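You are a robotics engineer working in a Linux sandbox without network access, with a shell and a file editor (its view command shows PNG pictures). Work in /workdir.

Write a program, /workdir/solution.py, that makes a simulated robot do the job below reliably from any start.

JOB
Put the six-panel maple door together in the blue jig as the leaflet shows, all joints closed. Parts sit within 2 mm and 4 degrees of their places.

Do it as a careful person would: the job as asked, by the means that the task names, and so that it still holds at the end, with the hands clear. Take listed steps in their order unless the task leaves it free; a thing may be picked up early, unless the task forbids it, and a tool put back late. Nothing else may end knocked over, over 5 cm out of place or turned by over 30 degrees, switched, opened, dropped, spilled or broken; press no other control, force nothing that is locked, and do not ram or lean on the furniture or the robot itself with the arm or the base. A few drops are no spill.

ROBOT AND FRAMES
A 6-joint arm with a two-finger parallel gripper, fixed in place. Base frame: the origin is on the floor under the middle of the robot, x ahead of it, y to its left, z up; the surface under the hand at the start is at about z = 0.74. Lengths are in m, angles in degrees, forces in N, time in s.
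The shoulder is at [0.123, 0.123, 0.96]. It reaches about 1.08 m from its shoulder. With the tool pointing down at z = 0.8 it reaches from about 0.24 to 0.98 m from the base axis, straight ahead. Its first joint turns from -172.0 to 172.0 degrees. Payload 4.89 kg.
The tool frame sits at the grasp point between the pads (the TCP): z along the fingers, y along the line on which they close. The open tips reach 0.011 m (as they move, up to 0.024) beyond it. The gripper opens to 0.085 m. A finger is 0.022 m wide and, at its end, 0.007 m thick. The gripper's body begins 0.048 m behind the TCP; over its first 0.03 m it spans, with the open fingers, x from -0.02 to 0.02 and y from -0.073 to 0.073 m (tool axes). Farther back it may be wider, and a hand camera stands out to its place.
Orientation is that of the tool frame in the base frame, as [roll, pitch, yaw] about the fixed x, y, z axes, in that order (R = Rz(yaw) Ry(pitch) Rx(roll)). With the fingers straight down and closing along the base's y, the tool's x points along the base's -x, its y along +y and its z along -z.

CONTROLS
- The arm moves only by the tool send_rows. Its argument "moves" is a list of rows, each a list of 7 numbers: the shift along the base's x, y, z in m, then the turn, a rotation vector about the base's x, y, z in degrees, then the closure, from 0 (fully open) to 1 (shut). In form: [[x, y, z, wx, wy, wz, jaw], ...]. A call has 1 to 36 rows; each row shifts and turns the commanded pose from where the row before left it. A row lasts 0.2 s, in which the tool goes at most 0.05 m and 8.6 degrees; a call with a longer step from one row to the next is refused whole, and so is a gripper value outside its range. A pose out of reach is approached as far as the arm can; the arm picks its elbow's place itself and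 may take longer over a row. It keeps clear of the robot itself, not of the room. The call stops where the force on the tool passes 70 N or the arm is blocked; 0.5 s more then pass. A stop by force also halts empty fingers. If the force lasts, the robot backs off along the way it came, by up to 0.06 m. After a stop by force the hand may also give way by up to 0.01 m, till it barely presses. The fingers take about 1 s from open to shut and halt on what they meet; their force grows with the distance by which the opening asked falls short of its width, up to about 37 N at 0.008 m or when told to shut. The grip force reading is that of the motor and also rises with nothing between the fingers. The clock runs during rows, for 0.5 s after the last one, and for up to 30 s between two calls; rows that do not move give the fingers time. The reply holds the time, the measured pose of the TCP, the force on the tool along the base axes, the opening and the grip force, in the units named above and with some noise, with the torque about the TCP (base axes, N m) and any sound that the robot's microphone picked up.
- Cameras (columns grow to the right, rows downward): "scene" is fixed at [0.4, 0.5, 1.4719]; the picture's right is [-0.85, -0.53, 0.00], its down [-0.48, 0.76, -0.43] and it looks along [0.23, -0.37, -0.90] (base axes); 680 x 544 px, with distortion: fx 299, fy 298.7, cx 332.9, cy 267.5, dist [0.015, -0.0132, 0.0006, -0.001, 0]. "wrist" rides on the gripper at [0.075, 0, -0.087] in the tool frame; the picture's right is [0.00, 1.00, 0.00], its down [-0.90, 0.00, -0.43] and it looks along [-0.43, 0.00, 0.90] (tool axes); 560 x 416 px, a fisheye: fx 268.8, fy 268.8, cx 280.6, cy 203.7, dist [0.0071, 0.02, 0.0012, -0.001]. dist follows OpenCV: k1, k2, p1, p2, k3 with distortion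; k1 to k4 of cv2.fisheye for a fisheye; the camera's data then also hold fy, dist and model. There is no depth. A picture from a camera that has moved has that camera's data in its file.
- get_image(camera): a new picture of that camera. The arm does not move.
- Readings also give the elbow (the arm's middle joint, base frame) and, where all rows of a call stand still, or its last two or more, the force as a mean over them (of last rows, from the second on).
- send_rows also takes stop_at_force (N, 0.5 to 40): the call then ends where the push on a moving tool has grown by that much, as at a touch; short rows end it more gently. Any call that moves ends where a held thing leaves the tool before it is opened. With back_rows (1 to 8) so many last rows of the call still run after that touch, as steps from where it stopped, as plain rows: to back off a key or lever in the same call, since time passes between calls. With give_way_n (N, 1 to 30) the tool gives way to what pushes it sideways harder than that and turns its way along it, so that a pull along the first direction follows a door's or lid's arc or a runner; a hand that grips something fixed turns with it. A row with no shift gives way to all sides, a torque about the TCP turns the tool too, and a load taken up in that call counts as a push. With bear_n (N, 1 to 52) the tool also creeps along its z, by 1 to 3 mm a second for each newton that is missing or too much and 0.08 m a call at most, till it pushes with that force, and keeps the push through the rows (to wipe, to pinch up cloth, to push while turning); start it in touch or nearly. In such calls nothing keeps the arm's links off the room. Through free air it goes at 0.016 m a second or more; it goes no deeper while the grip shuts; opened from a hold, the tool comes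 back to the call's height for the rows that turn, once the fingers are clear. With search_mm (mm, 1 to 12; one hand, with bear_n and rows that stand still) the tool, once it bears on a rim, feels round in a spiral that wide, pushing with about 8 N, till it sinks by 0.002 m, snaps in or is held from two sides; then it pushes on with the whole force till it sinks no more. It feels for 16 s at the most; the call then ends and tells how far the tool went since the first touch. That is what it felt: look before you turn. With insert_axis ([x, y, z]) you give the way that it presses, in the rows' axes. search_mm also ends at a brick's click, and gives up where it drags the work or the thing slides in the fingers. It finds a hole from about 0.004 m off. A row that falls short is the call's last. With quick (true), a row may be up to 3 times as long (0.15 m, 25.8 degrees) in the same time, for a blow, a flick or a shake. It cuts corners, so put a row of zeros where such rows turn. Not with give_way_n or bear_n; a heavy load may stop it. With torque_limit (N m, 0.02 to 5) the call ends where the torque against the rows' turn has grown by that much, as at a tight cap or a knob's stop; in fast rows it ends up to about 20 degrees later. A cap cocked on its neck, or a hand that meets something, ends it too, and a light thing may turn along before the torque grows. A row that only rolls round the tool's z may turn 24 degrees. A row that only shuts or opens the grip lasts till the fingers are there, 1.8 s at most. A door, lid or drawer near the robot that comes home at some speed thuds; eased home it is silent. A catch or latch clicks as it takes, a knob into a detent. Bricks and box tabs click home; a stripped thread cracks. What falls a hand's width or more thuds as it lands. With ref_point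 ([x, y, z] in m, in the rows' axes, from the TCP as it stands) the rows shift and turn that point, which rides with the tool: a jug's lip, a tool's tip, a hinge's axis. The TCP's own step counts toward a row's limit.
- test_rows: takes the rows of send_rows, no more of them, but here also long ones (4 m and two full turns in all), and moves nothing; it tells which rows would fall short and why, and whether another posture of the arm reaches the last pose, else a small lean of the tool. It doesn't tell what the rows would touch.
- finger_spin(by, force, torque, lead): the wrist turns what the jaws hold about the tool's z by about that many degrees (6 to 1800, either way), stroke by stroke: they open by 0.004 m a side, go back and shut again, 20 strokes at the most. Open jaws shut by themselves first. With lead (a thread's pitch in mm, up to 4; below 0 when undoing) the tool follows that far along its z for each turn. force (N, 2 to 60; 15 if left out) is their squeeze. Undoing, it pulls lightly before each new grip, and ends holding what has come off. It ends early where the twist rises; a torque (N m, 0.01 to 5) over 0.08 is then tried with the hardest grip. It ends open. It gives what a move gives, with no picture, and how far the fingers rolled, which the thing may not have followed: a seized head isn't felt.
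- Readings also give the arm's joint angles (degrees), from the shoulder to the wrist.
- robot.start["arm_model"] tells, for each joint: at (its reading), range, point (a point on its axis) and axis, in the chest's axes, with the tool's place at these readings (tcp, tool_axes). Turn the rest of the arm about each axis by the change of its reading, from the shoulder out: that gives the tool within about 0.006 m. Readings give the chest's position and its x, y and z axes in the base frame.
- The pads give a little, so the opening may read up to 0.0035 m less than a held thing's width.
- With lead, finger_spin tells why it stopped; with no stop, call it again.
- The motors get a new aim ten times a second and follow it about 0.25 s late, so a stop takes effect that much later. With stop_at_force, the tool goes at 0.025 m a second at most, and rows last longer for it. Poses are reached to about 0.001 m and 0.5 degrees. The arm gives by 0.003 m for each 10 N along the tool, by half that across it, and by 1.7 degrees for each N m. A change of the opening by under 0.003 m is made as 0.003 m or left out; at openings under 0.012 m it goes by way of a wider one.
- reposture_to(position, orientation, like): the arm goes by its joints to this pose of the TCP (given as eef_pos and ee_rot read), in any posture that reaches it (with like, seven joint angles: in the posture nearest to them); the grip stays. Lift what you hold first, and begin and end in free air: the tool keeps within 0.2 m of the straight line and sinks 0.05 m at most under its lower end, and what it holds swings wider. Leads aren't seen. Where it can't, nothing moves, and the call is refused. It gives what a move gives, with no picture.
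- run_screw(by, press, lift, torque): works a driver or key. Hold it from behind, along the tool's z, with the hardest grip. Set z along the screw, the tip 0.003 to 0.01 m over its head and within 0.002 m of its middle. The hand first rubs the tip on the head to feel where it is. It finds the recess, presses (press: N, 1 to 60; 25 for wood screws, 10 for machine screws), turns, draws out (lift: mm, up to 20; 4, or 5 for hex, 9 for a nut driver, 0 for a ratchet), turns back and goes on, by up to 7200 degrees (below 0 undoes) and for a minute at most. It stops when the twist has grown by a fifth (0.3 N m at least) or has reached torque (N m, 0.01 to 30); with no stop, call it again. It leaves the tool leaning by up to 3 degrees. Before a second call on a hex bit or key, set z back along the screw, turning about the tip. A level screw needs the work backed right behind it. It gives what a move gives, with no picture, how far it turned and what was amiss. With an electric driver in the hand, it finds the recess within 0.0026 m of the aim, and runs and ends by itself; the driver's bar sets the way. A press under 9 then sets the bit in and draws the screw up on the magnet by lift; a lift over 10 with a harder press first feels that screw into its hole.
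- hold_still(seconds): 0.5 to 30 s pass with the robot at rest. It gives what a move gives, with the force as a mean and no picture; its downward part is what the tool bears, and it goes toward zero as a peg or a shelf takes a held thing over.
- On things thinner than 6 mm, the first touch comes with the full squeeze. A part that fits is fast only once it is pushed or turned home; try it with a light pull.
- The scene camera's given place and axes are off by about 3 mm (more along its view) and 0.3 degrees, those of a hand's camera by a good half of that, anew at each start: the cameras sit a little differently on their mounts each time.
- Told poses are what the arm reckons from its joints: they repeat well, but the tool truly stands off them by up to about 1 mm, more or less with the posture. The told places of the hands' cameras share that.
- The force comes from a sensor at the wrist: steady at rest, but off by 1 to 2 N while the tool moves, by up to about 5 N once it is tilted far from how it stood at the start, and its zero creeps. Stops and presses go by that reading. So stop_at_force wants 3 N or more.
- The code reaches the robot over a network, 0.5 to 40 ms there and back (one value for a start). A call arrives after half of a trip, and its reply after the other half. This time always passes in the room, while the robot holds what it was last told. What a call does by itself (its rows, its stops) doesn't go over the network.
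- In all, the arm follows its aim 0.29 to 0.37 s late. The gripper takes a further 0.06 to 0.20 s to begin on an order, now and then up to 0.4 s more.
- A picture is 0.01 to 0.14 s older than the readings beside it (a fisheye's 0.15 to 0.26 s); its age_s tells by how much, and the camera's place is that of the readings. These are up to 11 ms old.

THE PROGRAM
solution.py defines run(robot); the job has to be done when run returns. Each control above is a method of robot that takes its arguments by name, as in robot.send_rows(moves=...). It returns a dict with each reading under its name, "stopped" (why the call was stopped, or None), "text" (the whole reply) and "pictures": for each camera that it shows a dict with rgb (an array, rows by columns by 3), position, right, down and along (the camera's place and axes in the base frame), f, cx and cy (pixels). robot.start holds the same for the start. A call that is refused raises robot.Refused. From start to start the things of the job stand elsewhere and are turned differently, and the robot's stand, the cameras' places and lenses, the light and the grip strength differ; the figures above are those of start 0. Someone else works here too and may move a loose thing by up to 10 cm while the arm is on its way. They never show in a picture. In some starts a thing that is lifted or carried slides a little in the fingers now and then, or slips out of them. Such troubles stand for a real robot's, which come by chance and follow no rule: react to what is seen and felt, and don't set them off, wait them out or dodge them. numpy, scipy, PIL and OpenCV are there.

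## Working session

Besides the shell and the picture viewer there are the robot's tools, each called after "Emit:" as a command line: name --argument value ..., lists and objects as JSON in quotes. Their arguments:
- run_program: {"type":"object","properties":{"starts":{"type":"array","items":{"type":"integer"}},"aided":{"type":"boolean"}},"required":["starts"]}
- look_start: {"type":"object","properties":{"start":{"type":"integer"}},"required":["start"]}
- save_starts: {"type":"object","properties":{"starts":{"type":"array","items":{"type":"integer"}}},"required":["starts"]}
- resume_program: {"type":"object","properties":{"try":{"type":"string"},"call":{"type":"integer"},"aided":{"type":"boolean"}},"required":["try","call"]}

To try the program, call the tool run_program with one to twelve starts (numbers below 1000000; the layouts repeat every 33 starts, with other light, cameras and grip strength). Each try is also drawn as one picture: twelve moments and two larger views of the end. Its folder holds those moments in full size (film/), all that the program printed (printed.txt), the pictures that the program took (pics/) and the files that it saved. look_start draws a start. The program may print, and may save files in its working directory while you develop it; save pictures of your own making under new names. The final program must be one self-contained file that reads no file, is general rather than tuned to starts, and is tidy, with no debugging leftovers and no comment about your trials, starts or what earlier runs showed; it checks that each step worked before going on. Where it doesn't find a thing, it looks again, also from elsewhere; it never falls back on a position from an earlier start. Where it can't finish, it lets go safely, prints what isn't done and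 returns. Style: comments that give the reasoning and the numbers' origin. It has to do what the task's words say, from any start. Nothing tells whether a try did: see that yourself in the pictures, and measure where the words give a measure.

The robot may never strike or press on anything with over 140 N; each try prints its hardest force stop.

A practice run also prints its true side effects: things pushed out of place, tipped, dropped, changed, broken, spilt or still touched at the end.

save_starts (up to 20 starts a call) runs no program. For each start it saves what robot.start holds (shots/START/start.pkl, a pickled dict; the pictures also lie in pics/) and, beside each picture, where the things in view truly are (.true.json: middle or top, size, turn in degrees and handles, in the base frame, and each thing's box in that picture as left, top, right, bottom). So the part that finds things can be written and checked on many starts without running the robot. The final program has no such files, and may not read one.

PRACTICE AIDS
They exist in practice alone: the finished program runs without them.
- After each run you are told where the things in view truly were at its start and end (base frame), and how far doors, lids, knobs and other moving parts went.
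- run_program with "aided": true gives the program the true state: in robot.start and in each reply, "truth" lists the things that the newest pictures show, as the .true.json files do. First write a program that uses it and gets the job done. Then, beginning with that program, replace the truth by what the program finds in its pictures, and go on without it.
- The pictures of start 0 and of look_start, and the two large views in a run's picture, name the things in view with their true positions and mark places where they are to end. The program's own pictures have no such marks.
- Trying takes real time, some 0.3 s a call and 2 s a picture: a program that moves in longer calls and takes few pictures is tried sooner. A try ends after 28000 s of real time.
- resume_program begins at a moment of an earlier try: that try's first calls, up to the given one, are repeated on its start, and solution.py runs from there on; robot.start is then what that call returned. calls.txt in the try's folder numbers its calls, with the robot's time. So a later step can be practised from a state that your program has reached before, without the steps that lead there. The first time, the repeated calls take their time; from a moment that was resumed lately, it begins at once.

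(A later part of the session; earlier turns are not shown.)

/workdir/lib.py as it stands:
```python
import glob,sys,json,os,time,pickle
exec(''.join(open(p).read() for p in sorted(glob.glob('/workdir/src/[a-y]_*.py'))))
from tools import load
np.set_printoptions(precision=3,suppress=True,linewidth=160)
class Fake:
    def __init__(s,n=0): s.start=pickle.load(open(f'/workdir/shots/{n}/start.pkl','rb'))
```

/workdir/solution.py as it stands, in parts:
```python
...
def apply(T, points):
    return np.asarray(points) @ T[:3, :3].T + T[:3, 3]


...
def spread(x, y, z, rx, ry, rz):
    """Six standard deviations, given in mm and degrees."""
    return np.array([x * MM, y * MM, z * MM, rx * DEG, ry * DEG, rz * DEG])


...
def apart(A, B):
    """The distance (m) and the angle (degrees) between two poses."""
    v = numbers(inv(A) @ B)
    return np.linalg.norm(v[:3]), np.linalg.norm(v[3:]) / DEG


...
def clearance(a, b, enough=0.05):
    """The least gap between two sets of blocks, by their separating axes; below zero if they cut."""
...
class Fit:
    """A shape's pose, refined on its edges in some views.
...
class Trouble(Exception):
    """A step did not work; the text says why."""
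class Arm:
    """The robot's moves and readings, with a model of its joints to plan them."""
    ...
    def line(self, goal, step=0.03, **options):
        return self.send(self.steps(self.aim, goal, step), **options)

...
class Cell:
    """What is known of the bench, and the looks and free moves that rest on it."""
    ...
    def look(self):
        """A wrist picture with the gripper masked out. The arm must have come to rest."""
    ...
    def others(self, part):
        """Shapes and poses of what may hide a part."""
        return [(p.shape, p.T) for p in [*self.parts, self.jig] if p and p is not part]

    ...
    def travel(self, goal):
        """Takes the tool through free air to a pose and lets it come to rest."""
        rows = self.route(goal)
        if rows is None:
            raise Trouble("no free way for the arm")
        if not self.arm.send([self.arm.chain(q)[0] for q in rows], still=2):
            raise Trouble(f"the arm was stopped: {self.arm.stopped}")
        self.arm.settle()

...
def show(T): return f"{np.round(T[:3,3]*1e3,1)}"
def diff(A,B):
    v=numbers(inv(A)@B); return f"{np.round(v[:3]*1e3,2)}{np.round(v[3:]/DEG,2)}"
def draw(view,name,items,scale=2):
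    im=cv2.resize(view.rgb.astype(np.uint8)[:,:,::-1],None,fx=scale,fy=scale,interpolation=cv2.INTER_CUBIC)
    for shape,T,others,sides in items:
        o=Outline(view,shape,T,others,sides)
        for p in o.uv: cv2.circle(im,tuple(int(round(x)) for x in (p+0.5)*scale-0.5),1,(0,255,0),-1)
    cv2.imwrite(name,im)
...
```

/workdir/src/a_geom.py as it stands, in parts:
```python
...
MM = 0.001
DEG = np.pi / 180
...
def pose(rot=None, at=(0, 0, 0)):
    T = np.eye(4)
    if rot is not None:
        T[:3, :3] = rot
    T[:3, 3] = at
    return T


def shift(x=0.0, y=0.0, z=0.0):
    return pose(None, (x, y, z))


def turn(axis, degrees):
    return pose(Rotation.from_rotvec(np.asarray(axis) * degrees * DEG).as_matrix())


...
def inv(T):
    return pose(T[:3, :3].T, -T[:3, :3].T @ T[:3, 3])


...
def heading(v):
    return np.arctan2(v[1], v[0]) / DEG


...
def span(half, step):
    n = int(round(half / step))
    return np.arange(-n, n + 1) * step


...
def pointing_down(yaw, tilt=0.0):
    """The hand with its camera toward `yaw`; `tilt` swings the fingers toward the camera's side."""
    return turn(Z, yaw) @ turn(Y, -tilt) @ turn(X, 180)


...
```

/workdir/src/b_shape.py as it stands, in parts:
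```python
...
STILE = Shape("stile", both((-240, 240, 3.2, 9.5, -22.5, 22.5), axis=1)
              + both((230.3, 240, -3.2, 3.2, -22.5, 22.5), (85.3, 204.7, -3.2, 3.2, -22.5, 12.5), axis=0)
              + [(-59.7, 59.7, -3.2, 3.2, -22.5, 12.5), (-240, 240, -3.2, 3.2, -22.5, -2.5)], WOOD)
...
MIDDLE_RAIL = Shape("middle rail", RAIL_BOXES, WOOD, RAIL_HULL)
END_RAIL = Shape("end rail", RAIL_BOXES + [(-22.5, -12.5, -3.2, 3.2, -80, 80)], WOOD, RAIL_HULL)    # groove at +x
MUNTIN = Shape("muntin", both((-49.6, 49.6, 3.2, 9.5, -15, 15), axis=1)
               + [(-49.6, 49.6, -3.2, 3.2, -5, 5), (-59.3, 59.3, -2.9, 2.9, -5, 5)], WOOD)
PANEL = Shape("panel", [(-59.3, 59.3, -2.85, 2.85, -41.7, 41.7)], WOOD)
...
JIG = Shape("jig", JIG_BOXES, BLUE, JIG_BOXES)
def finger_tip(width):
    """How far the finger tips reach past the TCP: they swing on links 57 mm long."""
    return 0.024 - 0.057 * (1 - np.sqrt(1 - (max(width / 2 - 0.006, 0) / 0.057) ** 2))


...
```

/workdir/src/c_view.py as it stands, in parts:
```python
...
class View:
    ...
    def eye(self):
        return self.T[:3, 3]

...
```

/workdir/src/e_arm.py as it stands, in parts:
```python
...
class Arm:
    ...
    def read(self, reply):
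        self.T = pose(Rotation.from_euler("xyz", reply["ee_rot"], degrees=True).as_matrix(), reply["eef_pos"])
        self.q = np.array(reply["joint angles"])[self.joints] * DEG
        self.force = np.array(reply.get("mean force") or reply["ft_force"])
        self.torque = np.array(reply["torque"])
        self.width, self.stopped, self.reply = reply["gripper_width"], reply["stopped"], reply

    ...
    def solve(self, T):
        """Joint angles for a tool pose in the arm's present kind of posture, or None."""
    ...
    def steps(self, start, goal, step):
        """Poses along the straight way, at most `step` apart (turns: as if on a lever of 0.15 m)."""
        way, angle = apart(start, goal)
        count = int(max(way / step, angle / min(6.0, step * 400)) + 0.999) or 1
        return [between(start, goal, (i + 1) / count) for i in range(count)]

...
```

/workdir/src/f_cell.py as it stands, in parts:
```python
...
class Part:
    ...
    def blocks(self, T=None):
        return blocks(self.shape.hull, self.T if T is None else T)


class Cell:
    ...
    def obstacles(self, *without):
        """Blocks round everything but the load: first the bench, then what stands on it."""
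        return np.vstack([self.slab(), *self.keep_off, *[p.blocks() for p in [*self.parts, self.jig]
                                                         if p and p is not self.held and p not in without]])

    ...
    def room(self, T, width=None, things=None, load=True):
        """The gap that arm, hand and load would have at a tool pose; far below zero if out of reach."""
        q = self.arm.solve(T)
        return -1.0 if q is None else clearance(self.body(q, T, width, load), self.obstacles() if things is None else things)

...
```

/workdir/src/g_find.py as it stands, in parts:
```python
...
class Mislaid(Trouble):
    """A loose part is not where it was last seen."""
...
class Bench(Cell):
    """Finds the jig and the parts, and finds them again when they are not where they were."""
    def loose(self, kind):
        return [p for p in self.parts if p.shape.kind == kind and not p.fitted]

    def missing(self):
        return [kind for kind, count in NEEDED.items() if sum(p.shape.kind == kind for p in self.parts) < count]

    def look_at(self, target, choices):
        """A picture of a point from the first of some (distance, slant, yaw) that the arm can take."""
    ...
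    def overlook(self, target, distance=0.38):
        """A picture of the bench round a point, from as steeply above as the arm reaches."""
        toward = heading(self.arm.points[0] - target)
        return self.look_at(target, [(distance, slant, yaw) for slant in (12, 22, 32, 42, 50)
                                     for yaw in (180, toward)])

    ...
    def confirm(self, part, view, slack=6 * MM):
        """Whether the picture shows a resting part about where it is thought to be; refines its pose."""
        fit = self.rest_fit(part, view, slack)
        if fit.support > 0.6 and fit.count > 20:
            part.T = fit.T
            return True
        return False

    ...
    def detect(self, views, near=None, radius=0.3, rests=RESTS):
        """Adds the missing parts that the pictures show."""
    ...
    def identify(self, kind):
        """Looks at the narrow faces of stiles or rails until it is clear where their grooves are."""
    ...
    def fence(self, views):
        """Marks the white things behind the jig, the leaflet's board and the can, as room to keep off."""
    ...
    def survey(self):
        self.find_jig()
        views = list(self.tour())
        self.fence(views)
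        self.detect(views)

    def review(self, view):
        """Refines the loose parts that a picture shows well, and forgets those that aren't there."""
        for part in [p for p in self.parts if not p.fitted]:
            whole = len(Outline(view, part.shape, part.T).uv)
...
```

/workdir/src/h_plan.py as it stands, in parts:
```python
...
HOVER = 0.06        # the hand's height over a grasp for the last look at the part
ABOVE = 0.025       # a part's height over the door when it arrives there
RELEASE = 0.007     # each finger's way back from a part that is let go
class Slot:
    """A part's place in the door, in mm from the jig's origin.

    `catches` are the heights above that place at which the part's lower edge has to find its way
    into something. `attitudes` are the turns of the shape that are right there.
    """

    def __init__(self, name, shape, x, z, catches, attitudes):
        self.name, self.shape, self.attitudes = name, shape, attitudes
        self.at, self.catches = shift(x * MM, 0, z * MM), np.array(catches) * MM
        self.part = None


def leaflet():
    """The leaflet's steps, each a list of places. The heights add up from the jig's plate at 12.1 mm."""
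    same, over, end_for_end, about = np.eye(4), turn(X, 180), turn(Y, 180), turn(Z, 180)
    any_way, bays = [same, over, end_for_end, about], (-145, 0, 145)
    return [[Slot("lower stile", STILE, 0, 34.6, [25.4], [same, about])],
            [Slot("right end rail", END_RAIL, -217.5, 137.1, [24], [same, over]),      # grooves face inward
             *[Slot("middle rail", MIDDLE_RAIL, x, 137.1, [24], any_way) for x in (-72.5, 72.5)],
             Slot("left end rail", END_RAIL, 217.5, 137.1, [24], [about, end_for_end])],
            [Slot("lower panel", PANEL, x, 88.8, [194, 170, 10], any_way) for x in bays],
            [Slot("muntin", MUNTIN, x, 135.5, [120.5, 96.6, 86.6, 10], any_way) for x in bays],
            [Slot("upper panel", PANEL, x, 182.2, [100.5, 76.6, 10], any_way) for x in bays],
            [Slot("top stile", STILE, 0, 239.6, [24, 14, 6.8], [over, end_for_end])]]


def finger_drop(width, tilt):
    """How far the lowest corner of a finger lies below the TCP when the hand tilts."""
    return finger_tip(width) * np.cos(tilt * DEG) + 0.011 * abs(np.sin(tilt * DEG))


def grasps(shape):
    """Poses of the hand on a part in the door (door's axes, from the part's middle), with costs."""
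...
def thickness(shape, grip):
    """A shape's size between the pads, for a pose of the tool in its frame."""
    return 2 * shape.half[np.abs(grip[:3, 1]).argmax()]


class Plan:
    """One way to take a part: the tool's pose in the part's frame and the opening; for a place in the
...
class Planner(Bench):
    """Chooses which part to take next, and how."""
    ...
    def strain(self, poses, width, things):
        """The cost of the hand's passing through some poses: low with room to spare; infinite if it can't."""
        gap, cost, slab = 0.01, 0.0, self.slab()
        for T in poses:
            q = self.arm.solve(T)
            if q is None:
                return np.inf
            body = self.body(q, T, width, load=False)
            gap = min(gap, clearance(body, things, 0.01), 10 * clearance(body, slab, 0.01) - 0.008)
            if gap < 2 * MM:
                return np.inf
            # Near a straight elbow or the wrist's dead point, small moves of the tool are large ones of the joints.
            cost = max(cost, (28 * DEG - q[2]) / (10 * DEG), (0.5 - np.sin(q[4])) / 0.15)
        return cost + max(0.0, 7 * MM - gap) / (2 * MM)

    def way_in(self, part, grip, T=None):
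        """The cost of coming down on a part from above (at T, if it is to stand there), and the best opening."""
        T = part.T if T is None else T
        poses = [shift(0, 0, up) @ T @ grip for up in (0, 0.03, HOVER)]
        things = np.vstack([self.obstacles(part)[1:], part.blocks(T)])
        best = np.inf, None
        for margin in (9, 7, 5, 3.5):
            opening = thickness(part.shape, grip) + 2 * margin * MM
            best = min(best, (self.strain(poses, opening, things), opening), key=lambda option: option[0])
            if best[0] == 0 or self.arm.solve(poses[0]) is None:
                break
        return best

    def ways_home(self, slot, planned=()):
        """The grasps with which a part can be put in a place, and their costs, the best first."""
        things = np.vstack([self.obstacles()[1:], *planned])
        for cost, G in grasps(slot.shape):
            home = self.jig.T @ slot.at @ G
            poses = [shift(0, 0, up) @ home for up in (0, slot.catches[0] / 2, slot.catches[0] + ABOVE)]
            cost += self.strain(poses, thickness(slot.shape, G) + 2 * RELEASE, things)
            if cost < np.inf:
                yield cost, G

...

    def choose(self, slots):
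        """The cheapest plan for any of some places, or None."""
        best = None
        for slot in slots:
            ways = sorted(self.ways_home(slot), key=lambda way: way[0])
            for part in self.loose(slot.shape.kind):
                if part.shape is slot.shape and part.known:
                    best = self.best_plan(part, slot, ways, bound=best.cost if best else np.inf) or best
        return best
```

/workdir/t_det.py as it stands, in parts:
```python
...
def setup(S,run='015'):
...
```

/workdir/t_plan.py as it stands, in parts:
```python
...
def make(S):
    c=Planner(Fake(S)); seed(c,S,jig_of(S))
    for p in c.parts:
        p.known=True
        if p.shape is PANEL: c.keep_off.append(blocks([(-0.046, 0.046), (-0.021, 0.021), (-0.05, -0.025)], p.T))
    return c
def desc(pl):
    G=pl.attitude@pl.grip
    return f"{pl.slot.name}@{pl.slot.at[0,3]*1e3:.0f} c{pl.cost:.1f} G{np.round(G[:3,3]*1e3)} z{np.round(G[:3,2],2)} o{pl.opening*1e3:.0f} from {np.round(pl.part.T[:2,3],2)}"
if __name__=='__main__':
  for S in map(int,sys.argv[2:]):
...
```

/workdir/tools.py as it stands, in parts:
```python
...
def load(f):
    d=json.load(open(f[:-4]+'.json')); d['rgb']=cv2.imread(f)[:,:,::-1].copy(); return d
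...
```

```bash
cd /workdir && python3 - <<'EOF'
s=open('src/h_plan.py').read()
s=s.replace('''    into something. `attitudes` are the turns of the shape that are right there.
    """

    def __init__(self, name, shape, x, z, catches, attitudes):
        self.name, self.shape, self.attitudes = name, shape, attitudes
''','''    into something. `attitudes` are the turns of the shape that are right there. `short` is the
    height at which it has to be let go, as the hand can go no deeper.
    """

    def __init__(self, name, shape, x, z, catches, attitudes, short=0):
        self.name, self.shape, self.attitudes, self.short = name, shape, attitudes, short * MM
''')
s=s.replace('''[Slot("lower panel", PANEL, x, 88.8, [194, 170, 10], any_way) for x in bays],''','''[Slot("lower panel", PANEL, x, 88.8, [194, 170, 10], any_way, short=7) for x in bays],''')
old=s[s.index("    def ways_home(self"):]
new='''    def choose(self, slot, parts, planned=(), bound=np.inf):
        """The cheapest plan that takes one of some parts straight to a place, or None.

        `planned` are blocks that will stand in the way by then.
        """
        things, best = np.vstack([self.obstacles()[1:], *planned]), None
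        for cost, G in grasps(slot.shape):
            if cost >= bound:
                break
            heights = slot.short, slot.catches[0] / 2, slot.catches[0] + ABOVE
            cost += self.strain([shift(0, 0, up) @ self.jig.T @ slot.at @ G for up in heights],
                                thickness(slot.shape, G) + 2 * RELEASE, things)
            for part, attitude in itertools.product(parts, slot.attitudes):
                grip = inv(attitude) @ G
                _, across, along, _ = (part.T @ grip)[2]
                if cost < bound and along < -0.3 and abs(across) < 0.1:     # from above, with the pads upright
                    more, opening = self.way_in(part, grip, planned)
                    if cost + more < bound:
                        best = Plan(cost + more, part, grip, opening, slot, attitude)
                        bound = best.cost
        return best

    def reach_for(self, part):
        """The cheapest plan to get hold of a resting part in any way, or None.

        For the last bit of reach the hand may roll about the part's length; the pads then turn
        the part their way as they shut.
        """
        length = np.eye(3)[part.shape.half.argmax()]
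        up = np.round(part.T[2, :3])
        frame = pose(np.c_[length, np.cross(up, length), up])
        half = np.abs(frame[:3, :3].T) @ part.shape.half
        options = []
        for roll, tilt, share, yaw in itertools.product(span(half[2] / half[1] * 20, half[2] / half[1] * 5), span(50, 10),
                                                        (0,) if part.shape is STILE else span(0.6, 0.3), (0, 180)):
            # The lower finger stays 3 mm off the bench.
            tips = (3 * MM - half[2] + (half[1] + 0.018) * abs(np.sin(roll * DEG))) / np.cos(roll * DEG)
            tips = max(tips, half[2] - 0.025)
            square = turn(Z, yaw) @ shift(share * half[0] - finger_tip(0) * np.sin(tilt * DEG), 0,
                                          tips + finger_drop(2 * half[1], tilt)) @ pointing_down(0, tilt)
            options.append((abs(roll) / 4 + abs(tilt) / 25 + abs(share) * 1.5, frame @ turn(X, roll) @ square, frame @ square))
        best = None
        for cost, grip, square in sorted(options, key=lambda option: option[0]):
            if best and cost >= best.cost:
                break
            more, opening = self.way_in(part, grip)
            if cost + more < (best.cost if best else np.inf):
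                best = Plan(cost + more, part, grip, opening)
                best.square = square
        return best
'''
s=s.replace(old,new)
old=s[s.index("    def way_in(self"):s.index("    def choose(self")]
new='''    def way_in(self, part, grip, planned=()):
        """The cost of coming down on a part from above, and the opening that leaves most room."""
        poses = [shift(0, 0, up) @ part.T @ grip for up in (0, 0.03, HOVER)]
        best = np.inf, None
        if self.arm.solve(poses[0]) is not None:
            things = np.vstack([self.obstacles()[1:], part.blocks(), *planned])
            for margin in (9, 7, 5, 3.5):
                opening = thickness(part.shape, grip) + 2 * margin * MM
                best = min(best, (self.strain(poses, opening, things), opening), key=lambda option: option[0])
                if best[0] == 0:
                    break
        return best

'''
s=s.replace(old,new)
s=s.replace('''    """A shape's size between the pads, for a pose of the tool in its frame."""
    return 2 * shape.half[np.abs(grip[:3, 1]).argmax()]''','''    """A shape's size between the pads, for a pose of the tool in its frame."""
    return 2 * shape.half @ np.abs(grip[:3, 1])''')
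open('src/h_plan.py','w').write(s)
s=open('t_plan.py').read()
s=s[:s.index("if __name__")]+'''def make2(S):
    if os.path.exists(f'shots/{S}/pics/000_scene.true.json'): return make(S)
    import t_det
    b,V,n=t_det.setup(S); b.fence(V); b.detect(V[n:])
    c=Planner(Fake(S)); c.jig=Part(JIG,b.jig.T); c.keep_off=b.keep_off
    Sh={s.name:s for s in (STILE,MIDDLE_RAIL,END_RAIL,MUNTIN,PANEL)}
    c.parts=[Part(Sh[p.shape.name],p.T) for p in b.parts]
    R=sorted([p for p in c.parts if p.shape.kind=='rail'],key=lambda p:p.T[0,3])
    for p in (R[0],R[3]):
        p.shape=END_RAIL
        if p.T[0,0]<0: p.T=p.T@turn(Z,180)
    for p in c.parts: p.known=True
    return c
if __name__=='__main__':
  for S in map(int,sys.argv[2:]):
    c=make2(S); print('start',S,c.jig.T[:2,3]); t=time.time()
    for step in c.steps:
        for s in step:
            parts=[p for p in c.loose(s.shape.kind) if p.shape is s.shape]
            if not parts: continue
            pl=c.choose(s,parts)
            if pl is None:
                rs=[(c.reach_for(p),p) for p in parts]; r,p=min(rs,key=lambda x:x[0].cost if x[0] else 99)
                print('   NONE',s.name,np.round(p.T[:2,3],3),round(heading(p.T[:3,np.argmax(p.shape.half)])), r and (round(r.cost,1),np.round((p.T@r.grip)[:3,2],2),'roll',round(np.arcsin((p.T@r.grip)[2,1])/DEG)))
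                p.T=c.jig.T@s.at@s.attitudes[0]; p.fitted=True; s.part=p; continue
            if sys.argv[1]=='v' or pl.cost>3.5: print('  ',desc(pl))
            pl.part.T=c.jig.T@pl.slot.at@pl.attitude; pl.part.fitted=True; pl.slot.part=pl.part
    print('   time',round(time.time()-t,1))
'''
open('t_plan.py','w').write(s)
EOF
python3 t_plan.py v 0; (python3 t_plan.py q 1 2 3 4 5 6 7 9 > /tmp/a.txt & python3 t_plan.py q 10 11 12 14 15 16 17 18 19 > /tmp/b.txt; wait); cat /tmp/a.txt /tmp/b.txt | grep -v "lower panel@"
```

```text
start 0 [0.74 0.15]
   lower stile@0 c0.0 G[ 0.  0. 21.] z[ 0. -0. -1.] o37 from [0.65 0.19]
   right end rail@-218 c0.3 G[ 0. 16. 20.] z[-0.   -0.71 -0.71] o63 from [0.51 0.56]
   middle rail@-72 c0.1 G[ 0. 16. 20.] z[-0.   -0.71 -0.71] o63 from [0.63 0.6 ]
   middle rail@72 c0.7 G[ 0. 16. 20.] z[-0.   -0.71 -0.71] o59 from [0.7  0.58]
   NONE left end rail [0.77 0.56] -92 (np.float64(0.4), array([ 0.01,  0.17, -0.98]), 'roll', 0)
   lower panel@-145 c4.3 G[24.  0. 53.] z[ 0.17 -0.   -0.98] o24 from [ 0.53 -0.22]
   lower panel@0 c4.3 G[24.  0. 53.] z[ 0.17 -0.   -0.98] o24 from [ 0.57 -0.22]
   lower panel@145 c4.3 G[24.  0. 53.] z[ 0.17 -0.   -0.98] o24 from [ 0.61 -0.22]
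   muntin@-145 c2.0 G[ 0.  0. 25.] z[ 0. -0. -1.] o37 from [ 0.94 -0.15]
   muntin@0 c2.1 G[ 0.  0. 25.] z[ 0. -0. -1.] o37 from [ 0.59 -0.34]
   muntin@145 c2.0 G[ 0.  0. 25.] z[ 0. -0. -1.] o37 from [ 0.76 -0.36]
   upper panel@-145 c0.0 G[ 0.  0. 41.] z[ 0. -0. -1.] o24 from [ 0.65 -0.22]
   upper panel@0 c0.0 G[ 0.  0. 41.] z[ 0. -0. -1.] o24 from [ 0.69 -0.22]
   upper panel@145 c0.0 G[ 0.  0. 41.] z[ 0. -0. -1.] o24 from [ 0.73 -0.22]
   top stile@0 c0.0 G[ 0. -0. 21.] z[ 0. -0. -1.] o37 from [0.52 0.19]
   time 3.6
start 1 [0.79 0.15]
   NONE left end rail [0.83 0.6 ] -102 (np.float64(1.1), array([ 0.07,  0.33, -0.94]), 'roll', 0)
   time 5.4
start 2 [0.79 0.25]
   NONE left end rail [0.85 0.69] -99 None
   NONE muntin [1.07 0.14] 150 (np.float64(10.0), array([ 0.26,  0.45, -0.85]), 'roll', 32)
   time 12.4
start 3 [0.79 0.25]
   NONE left end rail [0.84 0.66] -76 None
   NONE muntin [1.   0.13] -14 (np.float64(5.1), array([ 0.07,  0.26, -0.96]), 'roll', 16)
   time 10.6
start 4 [0.69 0.15]
   time 3.5
start 5 [0.79 0.25]
   NONE left end rail [0.85 0.69] -95 None
   time 8.2
start 6 [0.68 0.12]
   NONE left end rail [0.72 0.55] -100 (np.float64(0.0), array([-0., -0., -1.]), 'roll', 0)
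   time 3.8
start 7 [0.74 0.24]
   NONE left end rail [0.79 0.65] -87 (np.float64(3.4), array([ 0.14,  0.18, -0.97]), 'roll', 8)
   time 7.5
start 9 [0.69 0.2 ]
   NONE middle rail [0.57 0.65] 91 (np.float64(3.1), array([ 0.15,  0.  , -0.99]), 'roll', 8)
   NONE left end rail [0.73 0.64] 79 (np.float64(0.4), array([ 0.03,  0.17, -0.98]), 'roll', 0)
   NONE muntin [0.98 0.15] 117 (np.float64(2.4), array([ 0.12,  0.06, -0.99]), 'roll', -8)
   time 15.2
start 10 [0.75 0.29]
   time 4.0
start 11 [0.79 0.2 ]
   NONE left end rail [0.82 0.6 ] -92 (np.float64(2.1), array([ 0.08,  0.34, -0.94]), 'roll', -4)
   muntin@145 c3.7 G[-14.   0.  26.] z[ 0.17  0.   -0.98] o37 from [0.96 0.12]
   time 6.1
start 12 [0.74 0.23]
   NONE muntin [ 0.66 -0.27] 4 (np.float64(2.1), array([ 0.5 ,  0.03, -0.87]), 'roll', 0)
   time 4.9
start 14 [0.79 0.15]
   NONE muntin [ 0.97 -0.2 ] -104 (np.float64(2.0), array([ 0.13, -0.03, -0.99]), 'roll', -8)
   time 5.8
start 15 [0.73 0.23]
   time 3.5
start 16 [0.8  0.18]
   NONE left end rail [0.84 0.57] -81 (np.float64(3.4), array([ 0.12,  0.19, -0.97]), 'roll', 8)
   NONE muntin [ 0.98 -0.18] 86 (np.float64(2.5), array([ 0.14, -0.01, -0.99]), 'roll', -8)
   time 8.8
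start 17 [0.74 0.15]
   NONE middle rail [0.69 0.56] 90 (np.float64(3.2), array([ 0.15, -0.  , -0.99]), 'roll', -8)
   NONE left end rail [0.76 0.58] 89 (np.float64(0.4), array([ 0.  ,  0.17, -0.98]), 'roll', 0)
   time 10.4
start 18 [0.74 0.12]
   NONE middle rail [0.69 0.55] -88 (np.float64(2.7), array([-0., -0., -1.]), 'roll', 0)
   NONE left end rail [0.76 0.57] -90 (np.float64(0.4), array([-0.  ,  0.17, -0.98]), 'roll', 0)
   muntin@145 c4.4 G[-32.   0.  15.] z[-0.17  0.   -0.98] o37 from [ 0.72 -0.34]
   time 9.7
start 19 [0.84 0.1 ]
   NONE left end rail [0.95 0.54] 88 None
   NONE muntin [ 1.06 -0.24] 102 (np.float64(8.8), array([ 0.51,  0.11, -0.85]), 'roll', 32)
   time 11.8
```

```bash
cd /workdir && python3 - <<'EOF'
s=open('t_plan.py').read()
s=s.replace("            pl=c.choose(s,parts)\n","""            parts.sort(key=lambda p:-np.linalg.norm(p.T[:3,3]-c.arm.points[0]))
            pl=next(filter(None,(c.choose(s,[p]) for p in parts)),None)
""")
open('t_plan.py','w').write(s)
EOF
(python3 t_plan.py q 0 1 2 3 4 5 6 7 9 > /tmp/a.txt & python3 t_plan.py q 10 11 12 14 15 16 17 18 19 > /tmp/b.txt; wait); cat /tmp/a.txt /tmp/b.txt | grep -v -E "lower panel@|time"
```

```text
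start 0 [0.74 0.15]
   muntin@145 c4.1 G[ 0.  0. 25.] z[ 0. -0. -1.] o26 from [ 0.59 -0.34]
start 1 [0.79 0.15]
start 2 [0.79 0.25]
   NONE left end rail [0.56 0.7 ] -86 (np.float64(0.0), array([-0., -0., -1.]), 'roll', 0)
   NONE muntin [1.07 0.14] 150 (np.float64(10.0), array([ 0.26,  0.45, -0.85]), 'roll', 32)
start 3 [0.79 0.25]
   NONE left end rail [0.84 0.66] -76 None
   NONE muntin [1.   0.13] -14 (np.float64(5.1), array([ 0.07,  0.26, -0.96]), 'roll', 16)
start 4 [0.69 0.15]
start 5 [0.79 0.25]
   NONE left end rail [0.58 0.69] -85 (np.float64(0.0), array([-0., -0., -1.]), 'roll', 0)
start 6 [0.68 0.12]
start 7 [0.74 0.24]
start 9 [0.69 0.2 ]
   NONE middle rail [0.57 0.65] 91 (np.float64(3.1), array([ 0.15,  0.  , -0.99]), 'roll', 8)
   NONE muntin [0.98 0.15] 117 (np.float64(2.4), array([ 0.12,  0.06, -0.99]), 'roll', -8)
start 10 [0.75 0.29]
start 11 [0.79 0.2 ]
   muntin@-145 c3.7 G[-14.   0.  26.] z[ 0.17  0.   -0.98] o37 from [0.96 0.12]
start 12 [0.74 0.23]
start 14 [0.79 0.15]
   NONE muntin [ 0.97 -0.2 ] -104 (np.float64(2.0), array([ 0.13, -0.03, -0.99]), 'roll', -8)
start 15 [0.73 0.23]
start 16 [0.8  0.18]
   NONE muntin [ 0.98 -0.18] 86 (np.float64(2.5), array([ 0.14, -0.01, -0.99]), 'roll', -8)
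start 17 [0.74 0.15]
   NONE middle rail [0.69 0.56] 90 (np.float64(3.2), array([ 0.15, -0.  , -0.99]), 'roll', -8)
   NONE left end rail [0.76 0.58] 89 (np.float64(0.4), array([ 0.  ,  0.17, -0.98]), 'roll', 0)
start 18 [0.74 0.12]
start 19 [0.84 0.1 ]
   NONE left end rail [0.95 0.54] 88 None
   NONE muntin [ 1.06 -0.24] 102 (np.float64(8.8), array([ 0.51,  0.11, -0.85]), 'roll', 32)
```

```bash
cd /workdir && sed -i 's/for margin in (9, 7, 5, 3.5):/for margin in (9, 7, 5, 3.5, 2.5):/; s/if gap < 2 \* MM:/if gap < 1.2 * MM:/' src/h_plan.py && cat > t_plan3.py <<'EOF'
from t_plan import *
for S in (2,3,5,19,17,9,7):
    c=make2(S)
    p=max([p for p in c.parts if p.shape is END_RAIL],key=lambda p:p.T[0,3])
    t=time.time(); pl=c.choose(c.steps[1][0],[p]); r=c.reach_for(p)
    print(S,np.round(p.T[:2,3],3),pl and desc(pl),'|',r and (round(r.cost,1),np.round((p.T@r.grip)[:3,2],2),'roll',round(np.arcsin((p.T@r.grip)[2,1])/DEG),np.round(r.grip[:3,3]*1e3),r.opening),round(time.time()-t,1))
EOF
python3 t_plan3.py
```

```text
2 [0.85 0.69] right end rail@-218 c1.0 G[ 0. 16. 40.] z[-0.   -0.71 -0.71] o63 from [0.85 0.68] | (np.float64(2.4), array([ 0.1 ,  0.63, -0.77]), 'roll', 0, array([-0., 17., 47.]), np.float64(0.06300000000000004)) 1.4
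3 [0.84 0.66] None | (np.float64(5.2), array([-0.05,  0.65, -0.76]), 'roll', -8, array([-3., 23., 78.]), np.float64(0.06530229926499023)) 3.8
5 [0.85 0.69] right end rail@-218 c1.7 G[ 0. 16. 60.] z[-0.   -0.71 -0.71] o63 from [0.85 0.69] | (np.float64(2.5), array([ 0.06,  0.64, -0.77]), 'roll', 0, array([-0., 17., 78.]), np.float64(0.06300000000000004)) 1.6
19 [0.95 0.54] None | (np.float64(5.0), array([ 0.07,  0.76, -0.64]), 'roll', 4, array([ -1., -19., -81.]), np.float64(0.06427674487036893)) 3.6
17 [0.76 0.58] right end rail@-218 c2.8 G[ 0. 16. 20.] z[-0.   -0.71 -0.71] o50 from [0.76 0.58] | (np.float64(3.1), array([ 0.  ,  0.17, -0.98]), 'roll', 0, array([  0., -17.,  -4.]), np.float64(0.05)) 5.3
9 [0.73 0.64] right end rail@-218 c0.1 G[ 0. 16. 20.] z[-0.   -0.71 -0.71] o63 from [0.73 0.64] | (np.float64(0.4), array([ 0.03,  0.17, -0.98]), 'roll', 0, array([ -0., -17.,  -4.]), np.float64(0.06300000000000003)) 0.1
7 [0.79 0.65] right end rail@-218 c0.1 G[ 0. 16. 20.] z[-0.   -0.71 -0.71] o63 from [0.79 0.65] | (np.float64(1.5), array([-0.03,  0.5 , -0.87]), 'roll', 0, array([-0., 18., 12.]), np.float64(0.06300000000000004)) 0.6
```

```bash
cd /workdir && cat >> src/h_plan.py <<'EOF'

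    def free_place(self, part, grip, slot, planned=()):
        """Where a part can be set down with a grip so that it then goes straight to a place; or None."""
        things = np.vstack([self.obstacles(part)[1:], *planned])
        ends = np.outer([-1, 1], part.shape.half * (part.shape.half == part.shape.half.max()))
        points = apply(self.jig.T, [(x, y, 0) for x in span(0.6, 0.025) for y in span(0.25, 0.025)])[:, :2]
        # The arm is at its best about 0.6 m from its foot; the shorter the way, the better.
        awkward = (np.abs(np.linalg.norm(points - self.arm.points[0, :2], axis=1) - 0.6) / 0.1
                   + np.linalg.norm(points - part.T[:2, 3], axis=1) / 0.2)
        for need, bound in ((0.035, 3.0), (0.02, 5.0)):
            for point, yaw in itertools.product(points[np.argsort(awkward)[:400]], sorted(range(-180, 180, 30), key=abs)):
                there = Part(part.shape, shift(*point, part.T[2, 3]) @ turn(Z, yaw) @ pose(part.T[:3, :3]))
                if (all(cv2.pointPolygonTest(self.ground, end[:2], False) > 0 for end in apply(there.T, ends))
                        and clearance(there.blocks(), things, 0.04) > need and self.way_in(there, grip)[0] < bound - 2
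                        and self.choose(slot, [there], planned, bound)):
                    return there.T
        return None
EOF
python3 - <<'EOF'
s=open('/workdir/src/g_find.py').read()
s=s.replace('''        self.fence(views)
        self.detect(views)
''','''        self.fence(views)
        self.detect(views)
        # Whatever lies between things that stand on the bench is bench, too.
        corners = [apply(p.T, p.shape.points)[:, :2] for p in [*self.parts, self.jig]]
        self.ground = cv2.convexHull(np.vstack(corners).astype(np.float32))
''')
open('/workdir/src/g_find.py','w').write(s)
EOF
cat > src/i_job.py <<'EOF'


# ---------------------------------------------------------------- the job

def lifted(T, height):
    return shift(0, 0, height) @ T


class Joiner(Planner):
    """Takes the parts and puts them together."""

    def pick(self, plan):
        """Takes a resting part and lifts it clear of its neighbours."""
        arm, part, expected = self.arm, plan.part, plan.part.T
        if part.shape is STILE:         # only a look across it shows both its ends
            view = self.overlook(part.T[:3, 3], 0.3)
            if view and not self.confirm(part, view):
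                raise Mislaid(part)
        arm.grip(plan.opening)
        self.travel(lifted(part.T @ plan.grip, HOVER))
        for height in (HOVER, 0.03):
            if height < HOVER:
                arm.line(lifted(part.T @ plan.grip, height), still=2)
            if not self.confirm(part, self.look()):
                raise Mislaid(part)
            way, angle = apart(expected, part.T)
            if way > 6 * MM or angle > 4:
                raise Trouble(f"a {part.shape.kind} has been moved")
        self.aim_with(part.T @ plan.grip, np.eye(4), 0.03)
        reached = arm.line(lifted(arm.aim, -0.03), step=0.004, stop_at_force=6, still=1)
        if reached:
            arm.grip(0)
        square = plan.square if hasattr(plan, "square") else plan.grip
        if not reached or not -3.5 * MM < arm.width - thickness(part.shape, square) < 2 * MM + plan.opening / 10:
            arm.grip(plan.opening)
            arm.line(lifted(arm.aim, HOVER), step=0.015, still=2)
            raise Mislaid(part, "could not be gripped")
        # The pads centre the part and square it; along them it stays where it was.
        self.held, self.hold = part, inv(square)
        self.hold[[0, 2], 3] += ((inv(arm.T) @ part.T) - inv(plan.grip))[[0, 2], 3]
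        self.carry([lifted(arm.aim, h) for h in (0.003, 0.008, 0.015, 0.025, 0.04, HOVER)])

    def carry(self, poses):
        if not self.arm.send(poses, still=1):
            raise Trouble(f"the arm was stopped: {self.arm.stopped}")

    def aim_with(self, goal, point, height):
        """Moves a point that rides with the tool to a height over its goal, and corrects by the readings.

        The arm lands up to a millimetre and half a degree off its aim, but it reads its pose far better.
        """
        arm = self.arm
        arm.line(lifted(goal @ inv(point), height), still=2)
        for _ in range(2):
            error = (goal[:3, 3] - (arm.T @ point)[:3, 3]) * [1, 1, 0]
            if np.linalg.norm(error) > 0.6 * MM:
                arm.line(shift(*0.8 * error) @ arm.aim, still=2)

    def check_hold(self):
        """A picture in which the held part's pose in the fingers has been measured."""
        view, part = self.look(), self.held
        across = np.abs(self.hold[1, :3]) > 0.7         # the part's axis between the pads
        prior = np.r_[np.where(across, 0.3, 0.5) * MM, np.where(across, 1.5, 0.4) * DEG]
        fit = Fit([view], part.shape, part.T, prior, self.others(part), sides=True, reach=5.0)
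        part.T, self.hold = fit.T, inv(view.tool) @ fit.T
        return view

    def hosts(self, slot):
        """The places of the parts that guide a part into its own place."""
        if slot.shape.kind == "rail":
            return self.steps[0]
        return [rail for rail in self.steps[1] if rail.part and abs(rail.at[0, 3] - slot.at[0, 3]) < slot.shape.half[0] + 0.03]

    def target(self, slot, view=None):
        """Where a part belongs (door's axes), going by where its hosts really stand."""
        places, errors = [], []
        for host in self.hosts(slot):
            part = host.part
            if view:
                fit = Fit([view], part.shape, part.T, spread(0.7, 0.7, 0.2, 0.2, 0.1, 0.1), self.others(part), within=0.3)
                if fit.support > 0.5:
                    part.T = fit.T
            mouth = np.array([(slot if part.shape is STILE else host).at[0, 3], 0, host.at[2, 3] + part.shape.half[2]])
            places.append(mouth[0] - slot.at[0, 3])
            errors.append(apply(inv(self.jig.T) @ part.T @ inv(host.at @ host.attitude), mouth) - mouth)
        if not places:
            return self.jig.T @ slot.at
        dx, dy, _ = np.mean(errors, 0)
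        slope = np.dot(places, np.array(errors)[:, 1]) / (np.dot(places, places) + 0.01)
        return self.jig.T @ slot.at @ shift(dx, dy) @ turn(Z, slope / DEG)

    def lower(self, slot, home):
        """Lowers the held part by feel. Returns how far above its place it came to rest."""
        arm = self.arm
        free, start = arm.force, arm.aim
        level = (arm.T @ self.hold)[2, 3] - home[2, 3]
        # Slowly past each catch, briskly between them; last, a few millimetres too deep to press it home.
        heights, h = [], level
        end = slot.short or -3.5 * MM
        while h > end:
            near = any(-3 * MM < h - catch < 7 * MM for catch in [*slot.catches, 0])
            h = max(h - (2 if near else 4.5) * MM, end)
            heights.append(h)
        arm.send([lifted(start, h - level) for h in heights], still=2, stop_at_force=7)
        return (arm.T @ self.hold)[2, 3] - home[2, 3]

    def insert(self, plan):
        """Puts the held part in its place and lets go."""
        arm, slot, part = self.arm, plan.slot, self.held
        entry = slot.catches[0]
        self.travel(lifted(self.target(slot) @ plan.attitude, entry + ABOVE) @ inv(self.hold))
        foot = shift(0, 0, -part.shape.half[2])
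        for dx, dy in ((0, 0), (0, 0), (0, 1.5), (0, -1.5), (2.5, 0), (-2.5, 0)):
            arm.line(lifted(self.target(slot) @ plan.attitude, entry + 0.008) @ inv(self.hold), still=2)
            home = self.target(slot, self.check_hold())
            self.aim_with(home @ shift(dx * MM, dy * MM) @ foot, self.hold @ inv(plan.attitude) @ foot, entry + 0.005)
            if self.lower(slot, home) < slot.short + 1.5 * MM:
                break
        else:
            raise Trouble(f"the {slot.name} doesn't go in")
        part.T, part.fitted, slot.part, slot.attitude = home @ plan.attitude, True, part, plan.attitude
        self.let_go()

    def let_go(self):
        """Opens the fingers and draws them back, along the door's plane or straight out of it."""
        arm = self.arm
        arm.grip(arm.width + 2 * RELEASE)
        self.held = None
        back = -arm.T[:3, 2] if abs(arm.T[:3, 2] @ self.jig.T[:3, 1]) > 0.3 else Z
        arm.send([shift(*back * way) @ arm.aim for way in (0.005, 0.012, 0.022, 0.035, 0.05)], still=1)

    def inspect(self, slot):
        """How far a part's top stands above its place at its two ends, seen from the robot's side."""
        part, front = slot.part, heading(self.jig.T[:3, 1])
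        top = apply(self.jig.T @ slot.at, (0, 0, part.shape.half[2] / 2))
        view = self.look_at(top, [(distance, slant, front) for distance in (0.24, 0.2, 0.28) for slant in (50, 40, 60, 30)])
        fit = Fit([view], part.shape, part.T, spread(1, 0.4, 3, 0.2, 1, 0.2), self.others(part), reach=5.0)
        return fit

    def put_in(self, slot):
        if slot.shape.kind in ("stile", "rail"):
            self.identify(slot.shape.kind)
        parts = [p for p in self.loose(slot.shape.kind) if p.shape is slot.shape and p.known]
        if slot.shape is STILE:
            parts = [p for p in parts if p.T[2, 2] * slot.attitudes[0][2, 2] > 0.9]
        parts.sort(key=lambda p: -np.linalg.norm(p.T[:3, 3] - self.arm.points[0]))
        plan = next(filter(None, (self.choose(slot, [p]) for p in parts)), None)
        self.pick(plan)
        self.insert(plan)
        self.inspect(slot)
EOF
cat > dev/trace.py <<'EOF'
_send=Arm.send; _look=Cell.look; _fit=Fit.__init__; _conf=Bench.confirm
CELL=[None]; NCALL=[0]; VERB=[1]
def who(k=2):
    import inspect as I
    names=[f.function for f in I.stack()[k:k+5]]
    return '<'.join(n for n in names if n not in ('line','send','run','<module>','grip','wrap','look_at','<genexpr>'))[:30]
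class Counter:
    def __init__(s,r): s.r=r; s.start=r.start; s.Refused=r.Refused
    def __getattr__(s,k):
        f=getattr(s.r,k)
        def g(**kw):
            NCALL[0]+=1; return f(**kw)
        return g
def send(self,poses,still=0,**o):
    goal=poses[-1] if poses else self.aim
    ok=_send(self,poses,still,**o); c=CELL[0]; w=who()
    if VERB[0] and (not w.startswith(('travel','settle')) or not ok or VERB[0]>1):
        D=c.jig.T if c and c.jig else np.eye(4); s=''
        R=D[:3,:3].T
        if c and c.held is not None and c.jig: s=f' part {diff(D,self.T@c.hold)}' if abs((self.T@c.hold)[2,2])>2 else f' part {np.round(apply(inv(D),(self.T@c.hold)[:3,3])*1e3,1)}'
        print(f'   [{NCALL[0]}] {w} err {np.round(R@(self.T[:3,3]-goal[:3,3])*1e3,1)}{s} F {np.round(R@self.force,1)} Tq {np.round(R@self.torque,2)} w {self.width*1e3:.1f} {self.stopped or ""}',self.reply.get('sound') or '')
    return ok
Arm.send=send
def fit(self,views,shape,T,prior,others=(),sides=False,reach=3.0,within=9.0):
    _fit(self,views,shape,T,prior,others,sides,reach,within); w=who()
    if VERB[0] and 'detect' not in w and 'review' not in w:
        print(f'   [{NCALL[0]}] fit {w} {shape.name} {diff(T,self.T)} sup {self.support:.2f} n {self.count} sig {np.round(self.sigma[:3]*1e3,1)}{np.round(self.sigma[3:]/DEG,1)}')
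        if any(k in w for k in ('check_hold','inspect')): draw(views[0],f'z{NCALL[0]:03d}_{w.split("<")[0]}.png',[(shape,self.T,others,sides)])
Fit.__init__=fit
def checkpoint(c,name):
    r=c.arm.robot; c.arm.robot=None; rep=c.arm.reply; c.arm.reply=None
    class P(pickle.Pickler):
        def persistent_id(s,o):
            if isinstance(o,Shape): return ('shape',o.name)
            if isinstance(o,type) and o.__name__ in ('Part','Slot','Arm','Plan','Joiner'): return ('class',o.__name__)
    def enc(o,memo):
        if isinstance(o,Shape): return ('@shape',o.name)
        if isinstance(o,(Part,Slot,Arm,Plan,Cell)):
            if id(o) in memo: return ('@ref',id(o))
            memo.add(id(o)); return ('@obj',id(o),type(o).__name__,{k:enc(v,memo) for k,v in o.__dict__.items()})
        if isinstance(o,list): return [enc(v,memo) for v in o]
        return o
    pickle.dump((NCALL[0],enc(c,set())),open(name+'.pkl','wb')); c.arm.robot=r; c.arm.reply=rep
    print('CHECKPOINT',name,'call',NCALL[0],'clock',rep['clock'])
def revive(robot,path):
    n,d=pickle.load(open(path,'rb')); NCALL[0]=n; memo={}
    S={s.name:s for s in globals().values() if isinstance(s,Shape)}
    def dec(o):
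        if isinstance(o,tuple) and o and isinstance(o[0],str):
            if o[0]=='@shape': return S[o[1]]
            if o[0]=='@ref': return memo[o[1]]
            if o[0]=='@obj':
                x=memo[o[1]]=object.__new__(globals()[o[2]]); x.__dict__.update({k:dec(v) for k,v in o[3].items()}); return x
        if isinstance(o,list): return [dec(v) for v in o]
        return o
    c=dec(d); c.arm.robot=Counter(robot); CELL[0]=c
    if 'eef_pos' in robot.start: c.arm.read(robot.start)
    return c
def begin(robot):
    c=Joiner(Counter(robot)); CELL[0]=c; return c
EOF
cat > build.py <<'EOF'
import sys,glob
parts=sorted(glob.glob('/workdir/src/[a-y]_*.py'))
src=''.join(open(p).read() for p in parts)
if len(sys.argv)>1:
    for n in ['common','trace']+sys.argv[1:]: src+='\n\n'+open(f'/workdir/dev/{n}.py').read()
compile(src,'solution','exec')
open('/workdir/solution.py','w').write(src); print(len(src.splitlines()),'lines')
EOF
cat > dev/e5.py <<'EOF'
def run(robot):
    c=begin(robot); c.survey(); print('missing',c.missing(),'mount',diff(np.eye(4),c.mount),show(c.jig.T))
    for i,slot in enumerate(s for step in c.steps for s in step):
        checkpoint(c,f'c{i}'); print('==',slot.name)
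        c.put_in(slot)
        if slot.shape.kind=='rail': print([(p.shape.name,np.round(p.shades,2).ravel()) for p in c.parts if p.shape.kind=='rail'])
EOF
python3 build.py e5
```

```text
1390 lines
```

Emit:
run_program --starts '[0]' --aided true

```text
start 0: the program crashed; ended at 198 s after 101 calls; force stops 0; side effects: none; picture: runs/016_start0/film.png
truly, at the start (base frame, m): maple stile middle [0.65, 0.19, 0.762], turned -87.0 degrees; maple stile middle [0.52, 0.194, 0.762], turned -92.0 degrees; end rail middle [0.508, 0.56, 0.749], turned 3.0 degrees; middle rail middle [0.626, 0.596, 0.749], turned 2.0 degrees; middle rail middle [0.702, 0.578, 0.749], turned 0.0 degrees; end rail middle [0.774, 0.563, 0.749], turned -2.0 degrees; door panel middle [0.533, -0.215, 0.79], turned -90.0 degrees; door panel middle [0.573, -0.215, 0.79], turned -90.0 degrees; door panel middle [0.613, -0.215, 0.79], turned -90.0 degrees; door panel middle [0.653, -0.216, 0.79], turned -90.0 degrees; door panel middle [0.693, -0.216, 0.79], turned -90.0 degrees; door panel middle [0.733, -0.216, 0.79], turned -90.0 degrees; maple muntin middle [0.937, -0.146, 0.755], turned -32.0 degrees; maple muntin middle [0.589, -0.344, 0.755], turned 2.0 degrees; maple muntin middle [0.761, -0.356, 0.755], turned 37.0 degrees; panel holder middle [0.633, -0.216, 0.752], turned -90.0 degrees
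truly, at the end (base frame, m): maple stile middle [0.74, 0.151, 0.774], turned -90.0 degrees; maple stile middle [0.52, 0.194, 0.762], turned -92.0 degrees; end rail middle [0.74, -0.067, 0.877], turned -90.0 degrees; middle rail middle [0.74, 0.078, 0.877], turned 90.0 degrees; middle rail middle [0.702, 0.578, 0.749], turned 0.0 degrees; end rail middle [0.774, 0.563, 0.749], turned -2.0 degrees; door panel middle [0.533, -0.215, 0.79], turned -90.0 degrees; door panel middle [0.573, -0.215, 0.79], turned -90.0 degrees; door panel middle [0.613, -0.215, 0.79], turned -90.0 degrees; door panel middle [0.653, -0.216, 0.79], turned -90.0 degrees; door panel middle [0.693, -0.216, 0.79], turned -90.0 degrees; door panel middle [0.733, -0.216, 0.79], turned -90.0 degrees; maple muntin middle [0.937, -0.146, 0.755], turned -32.0 degrees; maple muntin middle [0.589, -0.344, 0.755], turned 2.0 degrees; maple muntin middle [0.761, -0.356, 0.755], turned 37.0 degrees; panel holder middle [0.633, -0.216, 0.752], turned -90.0 degrees
_in middle rail [ 0.27 -0.76  0.06][ 0.   -0.01 -0.  ] sup 1.00 n 97 sig [0.  0.2 0.2][0.  0.1 0. ]
   [88] aim_with<pick<put_in err [ 0.2 -0.3 -0.4] F [-0.1 -1.3 -0.1] Tq [ 0.17 -0.04  0.18] w 63.6  
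   [89] pick<put_in err [ 0.5 -0.2  0.1] F [-0.2 -1.6  0. ] Tq [ 0.2  -0.01  0.22] w 63.6  
   [90] pick<put_in err [ 0.4 -0.2 -0.4] F [-0.3 -1.7  0.5] Tq [0.16 0.12 0.24] w 44.8  
   [91] carry<pick<put_in err [ 0.2 -0.1 -0.6] part [446.1 113.4  69.4] F [-0.3 -1.6 -1.5] Tq [ 0.18 -0.07  0.19] w 44.8  
   [93] insert<put_in err [-0.   0.4 -1.2] part [-71.8   1.3 167.9] F [-0.9  0.1  0.1] Tq [ 0.17 -0.15  0.1 ] w 44.8  
   [94] fit check_hold<insert<put_in middle rail [-0.13 -0.42  0.08][-0.33  0.02  0.07] sup 0.92 n 64 sig [0.1 0.3 0.3][0.2 0.1 0.3]
   [94] fit target<insert<put_in stile [-0.   -0.2  -0.02][ 0.1  -0.01 -0.02] sup 0.97 n 338 sig [0.7 0.2 0.2][0.2 0.1 0.1]
   [95] aim_with<insert<put_in err [ 0.1 -0.1 -0.3] part [-71.8   0.7 165.8] F [-0.5 -0.2  0.1] Tq [ 0.18 -0.1   0.04] w 44.8  
   [96] lower<insert<put_in err [0.2 0.  3.1] part [-71.7   0.6 137.2] F [-0.4  0.2  0.8] Tq [-0.   -0.09  0.05] w 44.8 stopped in row 13: the force on the tool changed by as much as was asked; the commanded pose now lies on the row's line, as far along as the tool got 
   [97] let_go<insert<put_in err [ 0.   0.1 -0. ] part [-71.7   0.7 137.2] F [-0.4  0.3  0.2] Tq [ 0.03 -0.12  0.05] w 58.4  
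   [98] let_go<insert<put_in err [-0.4  0.2 -0.4] F [-0.8 -0.3 -0.4] Tq [ 0.05 -0.14  0.08] w 58.4  
   [101] fit inspect<put_in<_run_code middle rail [-0.21 -0.23  0.74][-0.04  0.04 -0.02] sup 1.00 n 65 sig [0.4 0.4 0.3][0.2 0.3 0.2]
[('end rail', array([4.33, 0.89, 0.  , 1.  ])), ('end rail', array([5.41, 0.95, 0.  , 1.  ])), ('middle rail', array([5.42, 0.72, 3.9 , 0.48])), ('end rail', array([5.41, 1.05, 0.  , 1.  ]))]
CHECKPOINT c3 call 101 clock 197.8
== middle rail
Traceback (most recent call last):
  File "solution.py", line 1389, in run
    c.put_in(slot)
    ~~~~~~~~^^^^^^
  File "solution.py", line 1279, in put_in
    self.pick(plan)
    ~~~~~~~~~^^^^^^
  File "solution.py", line 1145, in pick
    arm, part, expected = self.arm, plan.part, plan.part.T
                                    ^^^^^^^^^
AttributeError: 'NoneType' object has no attribute 'part'
```

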